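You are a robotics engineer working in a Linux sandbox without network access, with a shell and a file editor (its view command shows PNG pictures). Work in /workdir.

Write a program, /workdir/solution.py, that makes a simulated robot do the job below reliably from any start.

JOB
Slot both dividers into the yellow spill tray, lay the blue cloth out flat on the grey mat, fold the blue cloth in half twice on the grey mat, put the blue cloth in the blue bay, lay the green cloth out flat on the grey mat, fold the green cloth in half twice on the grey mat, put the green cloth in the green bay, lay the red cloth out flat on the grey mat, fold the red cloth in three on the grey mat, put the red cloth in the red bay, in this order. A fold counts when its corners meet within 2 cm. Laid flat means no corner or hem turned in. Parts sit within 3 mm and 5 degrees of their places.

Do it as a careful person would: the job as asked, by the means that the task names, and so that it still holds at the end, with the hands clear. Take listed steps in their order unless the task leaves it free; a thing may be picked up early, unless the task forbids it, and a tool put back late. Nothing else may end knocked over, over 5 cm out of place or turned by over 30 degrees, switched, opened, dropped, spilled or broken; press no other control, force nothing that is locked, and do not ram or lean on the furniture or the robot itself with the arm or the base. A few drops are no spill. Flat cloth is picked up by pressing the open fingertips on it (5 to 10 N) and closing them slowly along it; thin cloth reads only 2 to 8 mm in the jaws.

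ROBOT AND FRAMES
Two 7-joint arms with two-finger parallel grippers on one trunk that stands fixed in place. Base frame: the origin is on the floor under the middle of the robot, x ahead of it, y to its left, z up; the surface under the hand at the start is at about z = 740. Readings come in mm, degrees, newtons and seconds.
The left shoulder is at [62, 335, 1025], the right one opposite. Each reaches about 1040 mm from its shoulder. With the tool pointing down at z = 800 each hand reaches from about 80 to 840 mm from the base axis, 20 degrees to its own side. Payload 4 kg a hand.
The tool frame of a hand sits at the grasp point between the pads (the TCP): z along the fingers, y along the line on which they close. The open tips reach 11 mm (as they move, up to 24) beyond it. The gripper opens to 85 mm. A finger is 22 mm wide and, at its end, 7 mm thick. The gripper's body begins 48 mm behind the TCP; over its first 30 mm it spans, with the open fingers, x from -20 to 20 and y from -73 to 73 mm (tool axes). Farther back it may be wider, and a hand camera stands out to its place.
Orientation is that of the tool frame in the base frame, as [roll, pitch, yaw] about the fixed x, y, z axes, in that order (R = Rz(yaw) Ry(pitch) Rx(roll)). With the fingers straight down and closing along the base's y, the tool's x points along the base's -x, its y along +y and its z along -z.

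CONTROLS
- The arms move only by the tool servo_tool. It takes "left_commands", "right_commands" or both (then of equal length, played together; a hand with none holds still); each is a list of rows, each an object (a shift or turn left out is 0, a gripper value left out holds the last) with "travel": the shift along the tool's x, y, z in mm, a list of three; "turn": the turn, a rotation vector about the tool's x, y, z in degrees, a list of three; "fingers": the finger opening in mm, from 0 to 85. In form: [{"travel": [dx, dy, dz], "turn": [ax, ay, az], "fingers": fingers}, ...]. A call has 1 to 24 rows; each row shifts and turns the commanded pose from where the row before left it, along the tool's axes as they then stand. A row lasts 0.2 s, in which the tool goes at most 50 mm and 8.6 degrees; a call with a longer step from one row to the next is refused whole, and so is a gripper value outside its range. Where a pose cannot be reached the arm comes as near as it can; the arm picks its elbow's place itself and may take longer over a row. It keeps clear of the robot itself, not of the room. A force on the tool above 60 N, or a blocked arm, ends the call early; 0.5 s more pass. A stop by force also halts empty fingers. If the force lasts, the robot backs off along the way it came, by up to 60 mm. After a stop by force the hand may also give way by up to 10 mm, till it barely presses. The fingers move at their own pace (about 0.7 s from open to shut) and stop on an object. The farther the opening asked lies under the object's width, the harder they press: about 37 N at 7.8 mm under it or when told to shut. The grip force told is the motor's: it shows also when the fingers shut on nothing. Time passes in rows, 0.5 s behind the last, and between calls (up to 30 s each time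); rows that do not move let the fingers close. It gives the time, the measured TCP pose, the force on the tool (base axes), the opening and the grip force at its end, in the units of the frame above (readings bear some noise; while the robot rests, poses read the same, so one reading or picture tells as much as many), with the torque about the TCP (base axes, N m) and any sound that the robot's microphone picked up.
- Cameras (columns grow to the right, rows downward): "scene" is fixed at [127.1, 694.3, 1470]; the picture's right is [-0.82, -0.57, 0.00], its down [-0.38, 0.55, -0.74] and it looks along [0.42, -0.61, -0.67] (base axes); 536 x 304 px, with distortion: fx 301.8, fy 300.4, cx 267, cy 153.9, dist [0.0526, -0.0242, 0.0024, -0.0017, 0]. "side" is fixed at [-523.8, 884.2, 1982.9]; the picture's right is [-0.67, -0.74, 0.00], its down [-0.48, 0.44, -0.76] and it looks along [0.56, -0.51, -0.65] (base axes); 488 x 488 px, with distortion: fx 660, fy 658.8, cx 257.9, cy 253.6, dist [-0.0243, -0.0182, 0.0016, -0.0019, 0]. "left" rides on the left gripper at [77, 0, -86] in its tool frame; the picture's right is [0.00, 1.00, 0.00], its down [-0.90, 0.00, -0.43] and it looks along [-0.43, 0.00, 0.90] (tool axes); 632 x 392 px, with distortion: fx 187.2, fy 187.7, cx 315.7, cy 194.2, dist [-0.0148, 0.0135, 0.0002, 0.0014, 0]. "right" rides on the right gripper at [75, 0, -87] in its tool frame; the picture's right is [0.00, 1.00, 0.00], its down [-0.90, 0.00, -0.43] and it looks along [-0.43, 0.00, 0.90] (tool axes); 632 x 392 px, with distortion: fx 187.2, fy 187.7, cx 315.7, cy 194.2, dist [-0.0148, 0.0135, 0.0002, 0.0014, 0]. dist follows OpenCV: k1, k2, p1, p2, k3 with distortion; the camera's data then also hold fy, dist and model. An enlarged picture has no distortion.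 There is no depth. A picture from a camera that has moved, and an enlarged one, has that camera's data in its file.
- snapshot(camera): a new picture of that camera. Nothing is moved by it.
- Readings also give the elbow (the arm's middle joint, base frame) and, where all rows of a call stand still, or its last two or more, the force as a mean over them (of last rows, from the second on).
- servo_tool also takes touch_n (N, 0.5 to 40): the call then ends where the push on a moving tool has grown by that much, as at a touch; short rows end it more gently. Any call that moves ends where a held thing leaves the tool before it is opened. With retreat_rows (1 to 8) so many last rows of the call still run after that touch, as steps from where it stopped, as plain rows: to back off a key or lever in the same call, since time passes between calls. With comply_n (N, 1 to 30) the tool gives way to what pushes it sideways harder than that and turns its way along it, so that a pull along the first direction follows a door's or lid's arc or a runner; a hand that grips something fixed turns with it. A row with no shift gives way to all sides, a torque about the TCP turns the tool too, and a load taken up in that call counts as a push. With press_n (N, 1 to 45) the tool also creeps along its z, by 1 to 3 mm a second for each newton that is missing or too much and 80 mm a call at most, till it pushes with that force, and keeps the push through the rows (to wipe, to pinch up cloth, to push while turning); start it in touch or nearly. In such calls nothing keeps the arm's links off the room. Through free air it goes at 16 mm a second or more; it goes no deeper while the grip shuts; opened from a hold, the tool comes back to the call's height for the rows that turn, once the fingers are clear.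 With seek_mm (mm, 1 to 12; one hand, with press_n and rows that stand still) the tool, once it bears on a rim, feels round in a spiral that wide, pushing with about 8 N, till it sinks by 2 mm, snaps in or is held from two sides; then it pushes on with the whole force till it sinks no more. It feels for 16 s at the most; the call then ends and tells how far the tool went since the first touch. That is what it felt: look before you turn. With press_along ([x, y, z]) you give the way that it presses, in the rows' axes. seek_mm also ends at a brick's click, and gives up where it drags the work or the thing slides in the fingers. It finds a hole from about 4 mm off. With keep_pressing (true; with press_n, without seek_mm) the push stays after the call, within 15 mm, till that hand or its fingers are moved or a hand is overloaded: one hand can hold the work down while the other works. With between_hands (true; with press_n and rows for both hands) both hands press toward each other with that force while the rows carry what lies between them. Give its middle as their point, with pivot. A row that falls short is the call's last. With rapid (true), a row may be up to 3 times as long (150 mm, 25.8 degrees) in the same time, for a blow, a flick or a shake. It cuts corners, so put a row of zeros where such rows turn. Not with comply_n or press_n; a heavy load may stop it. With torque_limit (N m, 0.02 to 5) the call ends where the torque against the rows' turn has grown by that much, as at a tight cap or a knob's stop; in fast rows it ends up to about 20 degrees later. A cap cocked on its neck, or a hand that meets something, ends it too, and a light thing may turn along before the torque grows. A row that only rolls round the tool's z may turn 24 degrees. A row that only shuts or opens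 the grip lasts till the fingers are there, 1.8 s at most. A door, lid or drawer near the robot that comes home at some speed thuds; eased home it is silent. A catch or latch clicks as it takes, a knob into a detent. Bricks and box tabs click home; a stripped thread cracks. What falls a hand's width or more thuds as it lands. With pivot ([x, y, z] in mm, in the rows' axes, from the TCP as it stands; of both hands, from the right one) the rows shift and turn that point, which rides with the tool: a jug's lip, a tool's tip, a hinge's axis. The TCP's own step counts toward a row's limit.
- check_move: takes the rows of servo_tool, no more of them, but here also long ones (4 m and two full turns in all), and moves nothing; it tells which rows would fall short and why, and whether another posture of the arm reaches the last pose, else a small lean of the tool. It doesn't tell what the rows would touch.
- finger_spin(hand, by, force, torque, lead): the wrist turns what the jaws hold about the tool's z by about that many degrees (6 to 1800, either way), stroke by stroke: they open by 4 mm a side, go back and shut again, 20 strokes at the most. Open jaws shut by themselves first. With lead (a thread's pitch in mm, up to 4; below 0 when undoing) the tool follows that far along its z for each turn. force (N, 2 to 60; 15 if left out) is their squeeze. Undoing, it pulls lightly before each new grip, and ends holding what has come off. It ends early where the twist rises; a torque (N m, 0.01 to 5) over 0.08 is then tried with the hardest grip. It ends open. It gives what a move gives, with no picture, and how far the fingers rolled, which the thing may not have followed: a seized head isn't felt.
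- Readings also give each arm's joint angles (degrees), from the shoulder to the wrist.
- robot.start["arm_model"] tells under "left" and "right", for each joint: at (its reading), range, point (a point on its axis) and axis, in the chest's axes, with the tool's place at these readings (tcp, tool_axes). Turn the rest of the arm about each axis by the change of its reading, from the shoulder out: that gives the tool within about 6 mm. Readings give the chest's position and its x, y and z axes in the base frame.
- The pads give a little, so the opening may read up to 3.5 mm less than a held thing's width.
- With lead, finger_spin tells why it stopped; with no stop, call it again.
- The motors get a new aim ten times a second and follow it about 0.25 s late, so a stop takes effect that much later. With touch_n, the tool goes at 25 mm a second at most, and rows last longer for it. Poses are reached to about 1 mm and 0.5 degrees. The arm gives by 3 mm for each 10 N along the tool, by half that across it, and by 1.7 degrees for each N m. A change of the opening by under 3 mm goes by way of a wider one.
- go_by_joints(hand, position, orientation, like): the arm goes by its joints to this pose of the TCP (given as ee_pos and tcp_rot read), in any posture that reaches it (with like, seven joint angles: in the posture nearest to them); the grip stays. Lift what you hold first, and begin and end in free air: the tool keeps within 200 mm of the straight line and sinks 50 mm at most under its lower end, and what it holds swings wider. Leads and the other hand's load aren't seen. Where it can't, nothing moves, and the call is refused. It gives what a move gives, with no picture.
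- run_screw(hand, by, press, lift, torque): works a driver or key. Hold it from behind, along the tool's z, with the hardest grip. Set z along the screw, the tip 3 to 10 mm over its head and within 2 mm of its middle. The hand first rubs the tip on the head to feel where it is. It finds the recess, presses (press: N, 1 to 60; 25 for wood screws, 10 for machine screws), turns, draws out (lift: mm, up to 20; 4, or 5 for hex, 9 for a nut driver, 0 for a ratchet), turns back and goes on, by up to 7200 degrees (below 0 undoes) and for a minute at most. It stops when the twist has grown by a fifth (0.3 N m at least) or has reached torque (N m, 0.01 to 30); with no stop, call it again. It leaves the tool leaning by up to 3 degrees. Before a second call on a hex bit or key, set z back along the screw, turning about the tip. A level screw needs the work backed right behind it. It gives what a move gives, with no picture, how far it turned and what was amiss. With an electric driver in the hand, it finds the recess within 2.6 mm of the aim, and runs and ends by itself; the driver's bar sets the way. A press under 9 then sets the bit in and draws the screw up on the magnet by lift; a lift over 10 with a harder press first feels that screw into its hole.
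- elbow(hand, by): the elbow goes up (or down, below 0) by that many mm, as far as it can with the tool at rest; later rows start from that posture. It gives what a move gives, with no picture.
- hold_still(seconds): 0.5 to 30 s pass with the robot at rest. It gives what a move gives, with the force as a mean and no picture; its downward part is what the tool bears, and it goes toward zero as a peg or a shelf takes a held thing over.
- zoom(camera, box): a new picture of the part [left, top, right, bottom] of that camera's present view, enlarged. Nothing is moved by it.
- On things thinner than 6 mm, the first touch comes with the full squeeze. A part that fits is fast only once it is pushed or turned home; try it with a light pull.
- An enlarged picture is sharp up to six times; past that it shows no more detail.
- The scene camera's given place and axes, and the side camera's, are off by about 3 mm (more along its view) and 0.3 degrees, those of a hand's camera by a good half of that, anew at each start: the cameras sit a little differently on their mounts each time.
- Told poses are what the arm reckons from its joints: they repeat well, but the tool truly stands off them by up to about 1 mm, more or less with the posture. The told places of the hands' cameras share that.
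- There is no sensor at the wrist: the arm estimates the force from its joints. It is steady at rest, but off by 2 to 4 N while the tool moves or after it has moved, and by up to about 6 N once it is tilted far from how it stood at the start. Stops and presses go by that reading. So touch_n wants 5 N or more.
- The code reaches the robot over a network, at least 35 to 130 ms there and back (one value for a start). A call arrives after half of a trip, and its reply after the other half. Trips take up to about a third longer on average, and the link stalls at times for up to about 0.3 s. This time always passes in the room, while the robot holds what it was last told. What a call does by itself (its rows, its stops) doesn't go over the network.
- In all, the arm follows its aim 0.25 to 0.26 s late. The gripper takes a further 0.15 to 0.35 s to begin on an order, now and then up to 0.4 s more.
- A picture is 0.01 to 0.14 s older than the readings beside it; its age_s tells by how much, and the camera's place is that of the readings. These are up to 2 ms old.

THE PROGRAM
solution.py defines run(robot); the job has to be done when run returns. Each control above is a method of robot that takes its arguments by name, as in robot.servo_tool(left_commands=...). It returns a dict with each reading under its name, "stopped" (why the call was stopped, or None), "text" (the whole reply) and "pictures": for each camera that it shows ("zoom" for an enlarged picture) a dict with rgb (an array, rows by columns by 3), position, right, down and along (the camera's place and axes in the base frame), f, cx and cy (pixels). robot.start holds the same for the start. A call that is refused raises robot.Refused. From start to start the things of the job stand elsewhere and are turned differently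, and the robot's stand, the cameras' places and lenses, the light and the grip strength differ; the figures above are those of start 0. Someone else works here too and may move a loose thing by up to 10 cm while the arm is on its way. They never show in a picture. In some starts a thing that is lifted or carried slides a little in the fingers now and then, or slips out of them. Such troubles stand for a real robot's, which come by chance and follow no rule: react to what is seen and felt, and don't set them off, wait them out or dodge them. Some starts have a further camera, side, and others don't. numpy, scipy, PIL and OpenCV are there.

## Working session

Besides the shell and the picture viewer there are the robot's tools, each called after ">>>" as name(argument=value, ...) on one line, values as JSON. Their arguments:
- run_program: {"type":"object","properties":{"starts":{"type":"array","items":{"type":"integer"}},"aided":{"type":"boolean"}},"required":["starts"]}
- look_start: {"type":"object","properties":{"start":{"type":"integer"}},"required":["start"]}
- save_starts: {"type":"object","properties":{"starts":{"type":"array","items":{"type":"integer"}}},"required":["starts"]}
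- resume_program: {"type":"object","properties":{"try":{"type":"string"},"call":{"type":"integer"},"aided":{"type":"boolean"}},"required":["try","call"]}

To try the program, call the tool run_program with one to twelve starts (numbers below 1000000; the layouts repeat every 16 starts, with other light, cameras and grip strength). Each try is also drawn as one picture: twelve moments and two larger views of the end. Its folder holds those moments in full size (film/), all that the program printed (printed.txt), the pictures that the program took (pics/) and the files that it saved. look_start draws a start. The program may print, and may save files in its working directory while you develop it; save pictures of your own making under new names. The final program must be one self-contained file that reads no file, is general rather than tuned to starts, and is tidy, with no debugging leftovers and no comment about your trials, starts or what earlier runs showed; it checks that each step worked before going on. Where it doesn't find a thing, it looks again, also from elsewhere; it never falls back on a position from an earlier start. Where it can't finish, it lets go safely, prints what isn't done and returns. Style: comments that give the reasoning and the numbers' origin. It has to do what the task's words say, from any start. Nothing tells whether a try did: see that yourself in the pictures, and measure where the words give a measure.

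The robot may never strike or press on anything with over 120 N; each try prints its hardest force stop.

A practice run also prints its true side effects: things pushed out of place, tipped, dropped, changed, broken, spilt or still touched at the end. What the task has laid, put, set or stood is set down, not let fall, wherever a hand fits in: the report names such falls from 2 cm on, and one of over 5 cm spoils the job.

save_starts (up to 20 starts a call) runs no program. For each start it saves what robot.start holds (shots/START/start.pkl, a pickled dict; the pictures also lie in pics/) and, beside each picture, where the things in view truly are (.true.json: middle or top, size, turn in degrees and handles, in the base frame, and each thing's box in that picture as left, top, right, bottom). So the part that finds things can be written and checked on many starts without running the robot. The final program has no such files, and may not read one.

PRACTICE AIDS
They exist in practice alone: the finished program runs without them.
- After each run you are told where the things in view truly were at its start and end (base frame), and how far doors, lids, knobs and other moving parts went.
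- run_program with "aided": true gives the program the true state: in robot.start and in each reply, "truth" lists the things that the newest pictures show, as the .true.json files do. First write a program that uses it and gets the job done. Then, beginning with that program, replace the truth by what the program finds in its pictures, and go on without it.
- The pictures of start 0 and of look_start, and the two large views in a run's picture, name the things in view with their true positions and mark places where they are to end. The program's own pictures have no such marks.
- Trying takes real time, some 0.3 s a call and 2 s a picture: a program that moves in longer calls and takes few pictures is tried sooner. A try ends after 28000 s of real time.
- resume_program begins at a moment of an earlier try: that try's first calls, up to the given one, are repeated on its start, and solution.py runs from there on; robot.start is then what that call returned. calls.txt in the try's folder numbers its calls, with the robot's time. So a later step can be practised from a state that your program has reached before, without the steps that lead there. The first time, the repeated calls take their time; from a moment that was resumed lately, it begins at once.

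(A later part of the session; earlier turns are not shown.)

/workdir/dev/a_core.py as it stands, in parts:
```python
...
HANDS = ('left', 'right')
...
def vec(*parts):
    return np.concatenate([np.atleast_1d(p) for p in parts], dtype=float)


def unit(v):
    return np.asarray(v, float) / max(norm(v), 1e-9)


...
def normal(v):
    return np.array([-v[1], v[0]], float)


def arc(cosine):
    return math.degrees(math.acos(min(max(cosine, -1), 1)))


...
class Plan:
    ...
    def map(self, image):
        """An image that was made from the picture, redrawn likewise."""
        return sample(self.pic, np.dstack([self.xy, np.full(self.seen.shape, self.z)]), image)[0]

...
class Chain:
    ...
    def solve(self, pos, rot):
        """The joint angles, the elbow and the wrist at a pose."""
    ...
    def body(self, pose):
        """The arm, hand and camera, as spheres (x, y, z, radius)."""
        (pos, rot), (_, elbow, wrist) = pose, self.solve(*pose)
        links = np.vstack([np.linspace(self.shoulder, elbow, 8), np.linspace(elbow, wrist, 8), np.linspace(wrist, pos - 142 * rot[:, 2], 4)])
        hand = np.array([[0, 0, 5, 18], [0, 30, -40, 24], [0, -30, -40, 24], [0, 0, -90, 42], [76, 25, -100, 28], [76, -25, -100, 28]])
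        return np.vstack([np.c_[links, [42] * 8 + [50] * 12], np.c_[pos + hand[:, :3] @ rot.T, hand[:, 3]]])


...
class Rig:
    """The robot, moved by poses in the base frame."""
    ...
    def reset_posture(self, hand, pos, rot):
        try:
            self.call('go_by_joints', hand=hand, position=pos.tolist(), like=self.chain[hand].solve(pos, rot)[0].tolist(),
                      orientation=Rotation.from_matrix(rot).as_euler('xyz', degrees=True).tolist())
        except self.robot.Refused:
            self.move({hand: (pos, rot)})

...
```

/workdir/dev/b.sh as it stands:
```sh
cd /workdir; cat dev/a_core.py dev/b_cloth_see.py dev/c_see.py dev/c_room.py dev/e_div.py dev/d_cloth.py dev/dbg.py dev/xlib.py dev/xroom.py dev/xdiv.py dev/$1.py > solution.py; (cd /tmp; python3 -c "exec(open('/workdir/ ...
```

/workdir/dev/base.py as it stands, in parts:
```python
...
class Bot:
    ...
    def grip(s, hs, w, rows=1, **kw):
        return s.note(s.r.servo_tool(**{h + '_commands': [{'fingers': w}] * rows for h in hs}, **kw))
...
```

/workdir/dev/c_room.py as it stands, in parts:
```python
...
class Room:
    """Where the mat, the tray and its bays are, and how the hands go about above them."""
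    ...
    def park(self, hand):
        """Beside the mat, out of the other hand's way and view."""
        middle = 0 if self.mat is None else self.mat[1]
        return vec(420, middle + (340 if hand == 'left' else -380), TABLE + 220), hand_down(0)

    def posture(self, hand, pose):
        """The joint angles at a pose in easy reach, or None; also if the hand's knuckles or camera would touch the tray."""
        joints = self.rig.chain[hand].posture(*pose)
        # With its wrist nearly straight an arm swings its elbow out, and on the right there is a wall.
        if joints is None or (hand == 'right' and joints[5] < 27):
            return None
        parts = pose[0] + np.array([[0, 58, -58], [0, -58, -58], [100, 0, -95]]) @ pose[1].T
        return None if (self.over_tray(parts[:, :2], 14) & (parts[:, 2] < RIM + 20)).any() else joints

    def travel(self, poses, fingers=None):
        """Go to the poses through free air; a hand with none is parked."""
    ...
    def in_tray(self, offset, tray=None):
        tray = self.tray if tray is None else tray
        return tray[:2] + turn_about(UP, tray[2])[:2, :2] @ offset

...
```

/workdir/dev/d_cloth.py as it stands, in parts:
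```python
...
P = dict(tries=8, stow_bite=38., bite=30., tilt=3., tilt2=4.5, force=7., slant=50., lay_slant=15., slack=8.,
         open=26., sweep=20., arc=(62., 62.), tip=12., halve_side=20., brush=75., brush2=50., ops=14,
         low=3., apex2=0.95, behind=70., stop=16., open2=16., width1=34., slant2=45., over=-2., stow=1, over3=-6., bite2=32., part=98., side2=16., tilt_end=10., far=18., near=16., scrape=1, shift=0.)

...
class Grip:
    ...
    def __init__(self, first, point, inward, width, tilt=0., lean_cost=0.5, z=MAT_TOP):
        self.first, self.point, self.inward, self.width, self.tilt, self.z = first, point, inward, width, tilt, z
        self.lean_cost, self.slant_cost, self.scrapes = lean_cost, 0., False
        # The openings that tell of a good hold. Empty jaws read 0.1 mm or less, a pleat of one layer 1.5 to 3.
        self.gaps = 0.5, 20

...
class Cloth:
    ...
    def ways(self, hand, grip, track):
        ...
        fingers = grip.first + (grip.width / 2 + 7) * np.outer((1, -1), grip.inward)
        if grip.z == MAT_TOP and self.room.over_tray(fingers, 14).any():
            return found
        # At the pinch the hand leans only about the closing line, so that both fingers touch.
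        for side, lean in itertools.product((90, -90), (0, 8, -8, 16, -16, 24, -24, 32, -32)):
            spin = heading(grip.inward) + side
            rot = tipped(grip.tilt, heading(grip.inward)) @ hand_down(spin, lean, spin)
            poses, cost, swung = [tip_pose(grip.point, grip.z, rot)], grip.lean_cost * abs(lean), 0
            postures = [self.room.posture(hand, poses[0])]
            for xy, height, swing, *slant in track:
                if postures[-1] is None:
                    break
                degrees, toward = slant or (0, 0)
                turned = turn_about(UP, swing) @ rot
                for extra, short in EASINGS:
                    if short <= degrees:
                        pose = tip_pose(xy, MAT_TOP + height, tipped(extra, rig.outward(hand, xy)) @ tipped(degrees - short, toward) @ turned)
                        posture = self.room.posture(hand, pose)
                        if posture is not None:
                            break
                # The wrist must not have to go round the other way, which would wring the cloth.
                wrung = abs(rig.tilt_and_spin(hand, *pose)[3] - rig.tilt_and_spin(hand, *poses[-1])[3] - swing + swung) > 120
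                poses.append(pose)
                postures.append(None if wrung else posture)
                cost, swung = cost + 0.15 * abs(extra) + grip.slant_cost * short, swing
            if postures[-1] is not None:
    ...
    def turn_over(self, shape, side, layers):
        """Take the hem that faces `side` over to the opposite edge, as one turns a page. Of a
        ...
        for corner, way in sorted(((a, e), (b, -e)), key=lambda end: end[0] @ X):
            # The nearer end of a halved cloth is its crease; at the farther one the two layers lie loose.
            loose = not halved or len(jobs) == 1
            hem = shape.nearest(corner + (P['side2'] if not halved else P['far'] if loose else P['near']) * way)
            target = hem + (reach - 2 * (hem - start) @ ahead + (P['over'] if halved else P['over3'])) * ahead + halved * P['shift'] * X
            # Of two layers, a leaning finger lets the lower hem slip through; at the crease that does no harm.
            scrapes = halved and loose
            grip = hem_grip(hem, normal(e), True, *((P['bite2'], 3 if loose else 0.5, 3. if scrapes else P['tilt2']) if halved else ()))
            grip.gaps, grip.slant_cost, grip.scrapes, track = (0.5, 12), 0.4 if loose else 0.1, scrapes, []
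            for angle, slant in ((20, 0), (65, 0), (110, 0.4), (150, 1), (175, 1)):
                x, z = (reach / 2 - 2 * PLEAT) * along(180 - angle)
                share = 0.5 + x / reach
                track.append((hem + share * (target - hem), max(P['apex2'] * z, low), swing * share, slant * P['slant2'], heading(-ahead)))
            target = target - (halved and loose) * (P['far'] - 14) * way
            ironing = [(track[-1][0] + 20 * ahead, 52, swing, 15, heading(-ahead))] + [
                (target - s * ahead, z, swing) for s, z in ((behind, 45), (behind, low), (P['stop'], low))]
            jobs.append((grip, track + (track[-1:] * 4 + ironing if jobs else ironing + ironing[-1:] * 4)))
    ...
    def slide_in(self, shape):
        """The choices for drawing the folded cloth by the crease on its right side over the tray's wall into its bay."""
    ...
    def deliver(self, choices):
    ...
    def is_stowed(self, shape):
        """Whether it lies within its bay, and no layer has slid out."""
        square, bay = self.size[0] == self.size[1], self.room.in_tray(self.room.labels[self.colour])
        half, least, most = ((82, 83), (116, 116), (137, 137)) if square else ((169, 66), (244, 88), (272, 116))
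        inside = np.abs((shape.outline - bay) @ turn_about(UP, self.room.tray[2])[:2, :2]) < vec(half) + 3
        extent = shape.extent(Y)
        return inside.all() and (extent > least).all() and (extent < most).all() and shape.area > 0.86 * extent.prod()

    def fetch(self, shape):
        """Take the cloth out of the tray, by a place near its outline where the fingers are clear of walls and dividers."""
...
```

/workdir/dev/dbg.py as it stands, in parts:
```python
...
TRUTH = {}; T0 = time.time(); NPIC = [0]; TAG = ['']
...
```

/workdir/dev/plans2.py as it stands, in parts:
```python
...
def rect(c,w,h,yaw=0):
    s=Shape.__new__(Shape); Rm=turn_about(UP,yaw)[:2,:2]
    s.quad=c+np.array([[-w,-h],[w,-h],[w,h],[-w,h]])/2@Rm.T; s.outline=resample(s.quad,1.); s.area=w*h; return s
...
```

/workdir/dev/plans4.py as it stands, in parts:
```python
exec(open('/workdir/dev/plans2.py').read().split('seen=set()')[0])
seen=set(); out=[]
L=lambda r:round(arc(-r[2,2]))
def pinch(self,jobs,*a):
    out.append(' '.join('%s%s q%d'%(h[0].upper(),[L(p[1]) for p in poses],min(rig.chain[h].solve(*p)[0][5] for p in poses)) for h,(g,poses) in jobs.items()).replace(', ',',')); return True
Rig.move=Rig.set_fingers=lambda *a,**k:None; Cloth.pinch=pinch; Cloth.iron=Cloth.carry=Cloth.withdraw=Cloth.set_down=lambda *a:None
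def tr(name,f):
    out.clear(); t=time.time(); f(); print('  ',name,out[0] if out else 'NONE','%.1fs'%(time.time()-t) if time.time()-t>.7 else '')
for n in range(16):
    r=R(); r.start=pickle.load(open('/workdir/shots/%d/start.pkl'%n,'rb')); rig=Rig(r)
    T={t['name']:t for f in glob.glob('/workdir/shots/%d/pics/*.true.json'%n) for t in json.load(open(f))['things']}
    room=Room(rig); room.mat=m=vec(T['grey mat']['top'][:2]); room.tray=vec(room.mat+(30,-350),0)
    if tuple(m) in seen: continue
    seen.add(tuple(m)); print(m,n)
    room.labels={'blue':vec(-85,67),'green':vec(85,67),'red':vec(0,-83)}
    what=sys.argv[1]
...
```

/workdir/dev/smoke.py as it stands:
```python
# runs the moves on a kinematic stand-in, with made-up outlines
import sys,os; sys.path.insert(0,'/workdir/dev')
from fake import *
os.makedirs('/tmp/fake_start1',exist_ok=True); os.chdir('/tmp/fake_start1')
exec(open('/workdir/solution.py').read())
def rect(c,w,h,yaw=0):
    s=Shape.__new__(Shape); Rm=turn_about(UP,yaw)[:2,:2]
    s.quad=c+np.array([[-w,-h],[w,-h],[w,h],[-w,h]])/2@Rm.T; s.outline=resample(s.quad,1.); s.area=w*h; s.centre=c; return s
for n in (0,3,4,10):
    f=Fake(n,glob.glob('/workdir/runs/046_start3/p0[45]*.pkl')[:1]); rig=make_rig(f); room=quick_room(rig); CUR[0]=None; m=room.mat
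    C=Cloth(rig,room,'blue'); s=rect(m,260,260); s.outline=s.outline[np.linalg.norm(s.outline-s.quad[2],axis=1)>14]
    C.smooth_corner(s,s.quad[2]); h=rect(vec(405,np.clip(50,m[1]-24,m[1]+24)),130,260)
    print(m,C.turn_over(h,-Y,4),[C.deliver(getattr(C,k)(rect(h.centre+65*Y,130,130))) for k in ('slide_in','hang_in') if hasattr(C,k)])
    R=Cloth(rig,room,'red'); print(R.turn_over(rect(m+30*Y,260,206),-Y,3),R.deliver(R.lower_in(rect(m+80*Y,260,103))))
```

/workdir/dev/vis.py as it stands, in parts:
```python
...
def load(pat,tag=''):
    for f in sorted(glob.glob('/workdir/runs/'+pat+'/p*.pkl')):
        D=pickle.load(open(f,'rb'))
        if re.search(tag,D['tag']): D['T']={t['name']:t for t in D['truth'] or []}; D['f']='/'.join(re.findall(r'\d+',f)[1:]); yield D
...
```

```bash
cd /workdir; sed -i "s/joints\[5\] < 27/joints[5] < P['q5']/" dev/c_room.py; sed -i "s/over=-2., stow=1,/over=-2., stow=1, q5=27,/" dev/d_cloth.py; sed -i "s/^seen=set(); out=\[\]/seen=set(); out=[]; P.update(eval(sys.argv[2]) if len(sys.argv)>2 else {})/" dev/plans4.py; python3 dev/plans4.py 2r "dict(q5=16)" | grep -v 'stow\|R1' | cut -c1-170; for n in 12 14 16 17 20 22; do grep -A8 'OP foldC' runs/048_*start$n/log.txt | grep 'PLAN\|press_n' | head -2 | cut -c1-220; done
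```

```text
[425.  60.] 0
   blue F2 R[24,24,24,27,46,46,26,24,24,24,24,24,24,24] q18 L[9,9,9,17,43,43,43,43,43,43,14,9,9,9] q20 
   green F2 R[24,18,24,27,46,46,26,24,24,24,24,24,24,24] q16 L[3,3,3,15,42,42,42,42,42,42,12,3,3,3] q39 
   R2 L[9,9,9,17,43,43,14,9,9,9,9,9,9,9] q24 R[3,3,3,15,42,42,42,42,42,42,12,3,3,3] q43 
[475.  10.] 1
   blue F2 R[24,24,24,27,46,46,26,24,24,24,24,24,24,24] q17 L[3,3,3,15,42,42,42,42,42,42,12,3,3,3] q34 
   green F2 R[24,18,24,27,46,46,26,24,24,24,24,24,24,24] q16 L[3,3,3,15,42,42,42,42,42,42,12,3,3,3] q39 
   R2 R[3,3,3,15,36,36,12,3,3,3,3,3,3,3] q27 L[3,3,3,15,42,42,42,42,42,42,12,3,3,3] q48 
[475. -40.] 2
   blue F2 R[5,5,5,14,40,40,10,5,5,5,5,5,5,5] q18 L[16,16,16,22,44,44,44,44,44,44,20,16,16,16] q58 
   green F2 R[5,5,5,14,40,40,10,5,5,5,5,5,5,5] q18 L[16,16,16,22,44,44,44,44,44,44,20,16,16,16] q58 
   R2 R[3,3,3,15,42,42,12,3,3,3,3,3,3,3] q23 L[3,3,3,15,42,42,42,42,42,42,12,3,3,3] q49 
[375. 110.] 4
   blue F2 R[5,5,5,14,28,28,10,5,5,5,5,5,5,5] q25 L[16,16,16,22,44,44,44,44,44,44,20,16,16,16] q56 
   green F2 R[24,24,24,27,46,43,26,24,24,24,24,24,24,24] q17 L[3,3,3,15,42,42,42,42,42,42,12,3,3,3] q35 
   R2 R[32,32,32,35,38,30,34,32,32,32,32,32,32,32] q24 L[3,3,3,15,42,42,42,42,42,42,12,3,3,3] q31 
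[475.  60.] 7
   blue F2 R[24,24,24,27,46,46,26,24,24,24,24,24,24,24] q17 L[3,3,3,15,42,42,42,42,42,42,12,3,3,3] q34 
   green F2 R[24,18,24,27,46,46,26,24,24,24,24,24,24,24] q16 L[3,3,3,15,42,42,42,42,42,42,12,3,3,3] q39 
   R2 L[3,3,3,15,42,42,12,3,3,3,3,3,3,3] q17 R[9,9,9,17,43,43,43,43,43,43,14,9,9,9] q38 
[425. 110.] 9
   blue F2 R[5,5,5,14,28,28,10,5,5,5,5,5,5,5] q25 L[16,16,16,22,44,44,44,44,44,44,20,16,16,16] q56 
   green F2 R[24,24,24,27,44,44,26,24,24,24,24,24,24,24] q16 L[3,3,3,15,42,42,42,42,42,42,12,3,3,3] q38 
   R2 R[32,32,32,35,29,31,34,32,32,32,32,32,32,32] q18 L[3,3,3,15,42,42,42,42,42,42,12,3,3,3] q37 
[425.  10.] 10
   blue F2 R[24,24,24,27,46,46,26,24,24,24,24,24,24,24] q17 L[3,3,3,15,42,42,42,42,42,42,12,3,3,3] q33 
   green F2 R[24,18,24,27,46,46,26,24,24,24,24,24,24,24] q16 L[3,3,3,15,42,42,42,42,42,42,12,3,3,3] q39 
   R2 R[3,3,3,15,35,35,12,3,3,3,3,3,3,3] q22 L[3,3,3,15,42,42,42,42,42,42,12,3,3,3] q42 
[425. -40.] 11
   blue F2 R[5,5,5,14,40,40,10,5,5,5,5,5,5,5] q18 L[16,16,16,22,44,44,44,44,44,44,20,16,16,16] q58 
   green F2 R[5,5,5,14,40,40,10,5,5,5,5,5,5,5] q18 L[16,16,16,22,44,44,44,44,44,44,20,16,16,16] q58 
   R2 R[3,3,3,15,42,42,12,3,3,3,3,3,3,3] q18 L[3,3,3,15,42,42,42,42,42,42,12,3,3,3] q43 
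 175 PLAN [('right', 24), ('left', 5)] [24, 5]
 193 #34 t=84.4 {'press_n': 7.0} L p=[466.1 -85.7 765.2] F=[-0.6  0.6  6.5] gap=40.9 q=[ 55  56  16  72 -13  57 -38] R p=[364.2 -85.5 768.1] F=[-2.2  1.   6.4] gap=40.0 q=[ 35  39 -22 136 113  32  17] 
 296 PLAN [('right', 24), ('left', 3)] [24, 3]
 313 #60 t=137.2 {'press_n': 7.0} L p=[452.9 -69.3 764.9] F=[-1.4  2.6  7.5] gap=41.2 q=[ 41  53 -10  78  12  52 -55] R p=[354.  -67.4 767.9] F=[-3.1 -0.1  6. ] gap=40.3 q=[ 43  39 -16 135 110  29  16] 
 246 PLAN [('right', 24), ('left', 3)] [24, 3]
 264 #49 t=115.5 {'press_n': 7.0} L p=[454.4 -69.  764.8] F=[-3.2  0.8  7.1] gap=40.7 q=[ 40  54 -12  78  14  52 -57] R p=[354.5 -67.4 767.9] F=[-4.2 -0.3  5.3] gap=40.7 q=[ 91  47  52 137  63 -21  59] 
 168 PLAN [('right', 5), ('left', 16)] [5, 16]
 184 #35 t=84.6 {'press_n': 7.0} L p=[473.  -84.6 767.5] F=[-0.3  0.5  7.7] gap=40.3 q=[ 46  64  15  54 -22  78 -32] R p=[374.9 -86.4 765.3] F=[ 2.8 -2.5  4.3] gap=40.3 q=[  4  47 -45 117  55  35  95] 
 185 PLAN [('right', 9), ('left', 3)] [9, 3]
 201 #36 t=93.2 {'press_n': 7.0} L p=[451.6 -35.6 764.8] F=[ 0.5 -0.1  6. ] gap=41.2 q=[ 53  50  16  85 -13  48 -33] R p=[355.6 -32.2 766.3] F=[-3.   0.8  6.9] gap=41.2 q=[ 36  38 -16 120  42  20  92] 
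 611 PLAN [('right', 9), ('left', 3)] [9, 3]
 632 #116 t=242.1 {'press_n': 7.0} L p=[515.6 -70.5 764.9] F=[-2.5 -0.4  7. ] gap=41.3 q=[ 42  58   0  66   2  58 -45] R p=[418.5 -71.1 766.6] F=[-2.8 -1.8  7.5] gap=40.8 q=[ 24  40 -18 116  38  21 109] 
```

```bash
cd /workdir; python3 - <<'EOF'
def sub(f, a, b, n=1):
    t=open(f).read(); assert t.count(a)>=1, (f,a); open(f,'w').write(t.replace(a,b) if n==0 else t.replace(a,b,n))
R='dev/c_room.py'; D='dev/d_cloth.py'
sub(R,"def posture(self, hand, pose):","def posture(self, hand, pose, least_bend):")
sub(R,"joints[5] < P['q5']","joints[5] < least_bend")
sub(D,"self.room.posture(hand, poses[0])","self.room.posture(hand, poses[0], grip.least_bend)")
sub(D,"self.room.posture(hand, pose)","self.room.posture(hand, pose, grip.least_bend)")
sub(D,"self.lean_cost, self.slant_cost, self.scrapes = lean_cost, 0., False","self.lean_cost, self.slant_cost, self.least_bend, self.scrapes = lean_cost, 0., 27, False")
sub(D,"grip.gaps, grip.slant_cost, grip.scrapes, track = (0.5, 12), 0.4 if loose else 0.1, scrapes, []","grip.gaps, grip.slant_cost, grip.least_bend, grip.scrapes, track = (0.5, 12), 0.4 if loose else 0.1, 0 if halved else 24, scrapes, []")
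open('dev/plans5.py','w').write('''exec(open('/workdir/dev/plans2.py').read().split('seen=set()')[0])
r=R(); r.start=pickle.load(open('/workdir/shots/0/start.pkl','rb')); rig=Rig(r); room=Room(rig); out=[]
L=lambda r:round(arc(-r[2,2]))
def pinch(self,jobs,*a):
    cl=min(map(clearance,*([rig.chain[h].body(p) for p in poses] for h,(g,poses) in jobs.items())))
    out.append(' '.join('%s%2d/%2d q%2d'%(h[0].upper(),L(poses[0][1]),L(poses[5][1]),min(rig.chain[h].solve(*p)[0][5] for p in poses)) for h,(g,poses) in jobs.items())+' c%2d'%cl); return True
Rig.move=Rig.set_fingers=lambda *a,**k:None; Cloth.pinch=pinch; Cloth.iron=Cloth.carry=Cloth.withdraw=Cloth.set_down=lambda *a:None
for my in (-40,10,60,110):
    room.mat=vec(425,my); room.tray=vec(room.mat+(30,-350),0)
    for yaw in (0,12,24):
        y=np.clip(50,my-(24,18,12)[yaw//12],my+(24,18,12)[yaw//12]); line=[]
        for cx in (380,410,440,470):
            out.clear(); Cloth(rig,room,'blue').turn_over(rect(vec(cx,y),130,260,yaw),-Y,4); line.append(out[0] if out else 'none'.ljust(25))
        print('%3d yaw %2d '%(my,yaw),' | '.join(line))
''')
EOF
python3 dev/plans5.py; python3 dev/plans4.py l1 | cut -c1-150 | grep -c NONE;  python3 dev/plans4.py l1 | cut -c1-150 | head -24
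```

```text
-40 yaw  0  R 9/41 q28 L32/51 q75 c19 | R 5/40 q18 L16/44 q58 c24 | R 5/40 q22 L16/44 q61 c16 | L32/25 q18 R24/16 q77 c45
-40 yaw 12  none                      | none                      | none                      | none                     
-40 yaw 24  none                      | none                      | none                      | none                     
 10 yaw  0  R 5/34 q18 L16/44 q55 c30 | R24/46 q17 L 3/42 q33 c20 | R24/46 q16 L 3/42 q37 c38 | R 9/36 q16 L 9/43 q53 c25
 10 yaw 12  R 5/41 q21 L 9/43 q36 c19 | L32/27 q23 R32/20 q90 c34 | L32/27 q22 R32/14 q81 c21 | R 9/41 q17 L 3/42 q33 c17
 10 yaw 24  none                      | none                      | R 9/41 q17 L24/47 q53 c16 | R 9/41 q21 L24/47 q56 c16
 60 yaw  0  R 5/34 q20 L16/44 q54 c30 | R24/46 q17 L 3/42 q33 c16 | R24/46 q16 L 3/42 q37 c34 | R 9/36 q17 L 9/43 q53 c24
 60 yaw 12  R 5/41 q23 L 9/43 q36 c19 | R 5/41 q26 L 9/43 q39 c15 | R 9/41 q16 L 3/42 q30 c19 | R 9/41 q19 L 3/42 q33 c16
 60 yaw 24  none                      | none                      | R 9/41 q19 L24/47 q55 c16 | R 9/41 q22 L24/47 q57 c16
110 yaw  0  R 5/27 q23 L16/44 q53 c26 | R 9/31 q16 L 9/43 q45 c28 | R24/43 q17 L 3/42 q35 c27 | R24/44 q16 L 3/42 q39 c33
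110 yaw 12  R 5/35 q26 L 9/43 q37 c17 | R 9/37 q16 L 3/42 q28 c19 | R 9/37 q19 L 3/42 q31 c18 | R 9/37 q22 L 9/43 q46 c40
110 yaw 24  none                      | none                      | none                      | R 9/41 q25 L24/47 q60 c16
15
[425.  60.] 0
   blue F1 R[0,0,0,0,0,5,6] q31 L[0,0,0,0,0,8,4] q16 
   green F1 R[0,0,0,0,0,8,5] q29 L[0,0,0,0,0,8,4] q22 
   lay blue L[2,2,2,2,2,2,2,2,2,23,41,13,13] q33 R[2,2,2,2,2,2,2,2,2,23,41,13,13] q40 
   lay blue R[8,8,11,28,21,8,8,8,8,24,49,15,9] q27 L[8,8,8,8,8,8,8,8,8,24,49,15,15] q22 1.0s
   lay blue L[2,2,2,2,2,2,2,2,2,23,41,13,13] q33 R[2,2,2,2,2,2,2,2,2,23,41,13,13] q40 
   lay blue L[8,8,8,8,8,8,8,8,8,24,41,15,15] q19 R[8,8,8,8,8,8,8,8,8,24,34,15,15] q31 
   lay red R[16,16,16,35,28,16,16,11,11,13,50,13,6] q28 L[16,10,16,16,16,16,16,16,16,28,50,21,21] q22 
   lay red R[8,8,8,8,8,8,8,8,8,24,49,15,16] q29 L[2,2,2,2,2,2,2,2,10,11,15,7,8] q16 0.9s
   lay red NONE 
   lay red L[8,8,8,8,8,8,8,8,8,24,41,15,15] q17 R[8,8,8,8,8,8,8,8,8,24,39,15,15] q29 
[475.  10.] 1
   blue F1 R[0,0,0,0,0,5,5] q31 L[0,0,0,0,0,8,4] q19 
   green F1 R[0,0,0,0,0,8,5] q27 L[0,0,0,0,0,8,4] q23 
   lay blue L[8,8,8,8,8,8,8,8,8,24,39,15,15] q37 R[2,2,2,2,2,2,2,2,2,23,34,13,13] q42 
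   lay blue R[2,2,6,23,23,2,2,2,2,23,48,13,13] q43 L[2,2,2,2,2,2,2,2,2,23,42,13,13] q38 
   lay blue R[2,7,23,23,23,2,2,2,2,23,48,13,13] q43 L[2,2,2,2,2,2,2,2,2,23,42,13,13] q19 
   lay blue L[2,2,2,2,2,2,2,2,2,23,34,13,13] q18 R[8,8,8,8,8,8,8,8,8,24,33,15,15] q30 
   lay red NONE 
   lay red R[8,8,8,8,8,8,8,8,8,19,43,14,14] q31 L[8,8,8,8,8,8,8,8,8,24,42,15,15] q19 0.8s
   lay red NONE 
   lay red L[2,2,2,2,2,2,2,2,2,23,34,13,13] q17 R[8,8,8,8,8,8,8,8,8,24,33,15,15] q28 
[475. -40.] 2
   blue F1 R[0,0,0,0,0,4,10] q32 L[0,0,0,0,0,8,5] q21 
```

```bash
cd /workdir; python3 - <<'EOF'
t=open('dev/smoke.py').read(); i=t.index("    print(m,C.turn_over")
t=t[:i]+'''    print(m,C.turn_over(h,-Y,4),C.deliver(C.slide_in(rect(h.centre+65*Y,130,130))))
    R=Cloth(rig,room,'red'); print(R.turn_over(rect(m+30*Y,260,206),-Y,3))
    for P['stow'] in (1,2): print(R.deliver(R.slide_in(rect(m+80*Y,260,103))))
    for c,w,h in (('red',260,104),('blue',130,130),('green',130,130)):
        s=rect(room.in_tray(room.labels[c]),w,h); t=np.roll(s.outline,-6,0)-np.roll(s.outline,6,0); s.inward=np.array([unit(normal(v)) for v in t])
        K=Cloth(rig,room,c); K.fetch(s); print(c,K.is_stowed(s),K.place)
    room.travel({})
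'''
open('dev/smoke.py','w').write(t)
EOF
bash dev/b.sh x29; time python3 dev/smoke.py; grep -c . /tmp/fake_start1/log.txt; grep 'PLAN' /tmp/fake_start1/log.txt | head -20
```

```text
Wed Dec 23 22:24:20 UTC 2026
1Traceback (most recent call last):
  File "/workdir/dev/smoke.py", line 10, in <module>
    f=Fake(n,glob.glob('/workdir/runs/046_start3/p0[45]*.pkl')[:1]); rig=make_rig(f); room=quick_room(rig); CUR[0]=None; m=room.mat
                                                                                           ^^^^^^^^^^
NameError: name 'quick_room' is not defined

real	0m0.420s
user	0m0.550s
sys	0m0.068s
```

```bash
cd /workdir; grep -l 'def quick_room' dev/*.py; grep -q 'def quick_room' dev/xlib.py || cat >> dev/xlib.py <<'EOF'
def startno(): return int(re.findall(r'\d+', os.getcwd())[-1])
def quick_room(rig, reset=True):
    room = Room(rig); room.mat = vec(TRUTH['grey mat']['top'][:2]); room.tray = vec(room.mat + (30, -350), 0)
    room.labels = {'blue': vec(-85, 67), 'green': vec(85, 67), 'red': vec(0, -83)}
    for h in HANDS * reset: rig.reset_posture(h, *room.park(h))
    return room
EOF
bash dev/b.sh x29; time python3 dev/smoke.py; grep 'PLAN' /tmp/fake_start1/log.txt | head -20
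```

```text
dev/x19.py
dev/x20.py
dev/x21.py
dev/x22.py
dev/x23.py
dev/x24.py
dev/x25.py
dev/x26.py
dev/x27.py
dev/x28.py
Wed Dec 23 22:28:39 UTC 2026
[425.  60.] True True
True
True
True
red True [425. 120.]
blue True [425. 120.]
green True [425. 120.]
[475.  10.] True True
True
True
True
red True [475.  70.]
blue True [475.  70.]
green True [475.  70.]
[375. 110.] True True
True
True
True
red True [375. 170.]
blue True [375. 170.]
green True [375. 170.]
[425.  10.] True True
True
True
True
red True [425.  70.]
blue True [425.  70.]
green True [425.  70.]
   0 PLAN [('left', 1)] [1]
   0 PLAN [('right', 24), ('left', 9)] [24, 9]
   0 PLAN [('right', 3)] [8]
   1 PLAN [('right', 3), ('left', 3)] [3, 3]
   1 PLAN [('right', 9)] [9]
   1 PLAN [('left', 3), ('right', 16)] [17, 16]
   1 PLAN [('left', 32)] [32]
   1 PLAN [('left', 0)] [0]
   1 PLAN [('left', 8)] [8]
   1 PLAN [('left', 1)] [1]
   2 PLAN [('right', 24), ('left', 3)] [24, 3]
   2 PLAN [('right', 9)] [9]
   2 PLAN [('right', 3), ('left', 3)] [3, 3]
   2 PLAN [('right', 3)] [3]
   2 PLAN [('left', 9), ('right', 9)] [27, 9]
   2 PLAN [('right', 0)] [0]
   2 PLAN [('left', 0)] [0]
   2 PLAN [('left', 16)] [16]
   2 PLAN [('left', 1)] [1]
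   3 PLAN [('right', 5), ('left', 16)] [5, 16]
real	0m5.312s
user	0m5.454s
sys	0m0.048s
```

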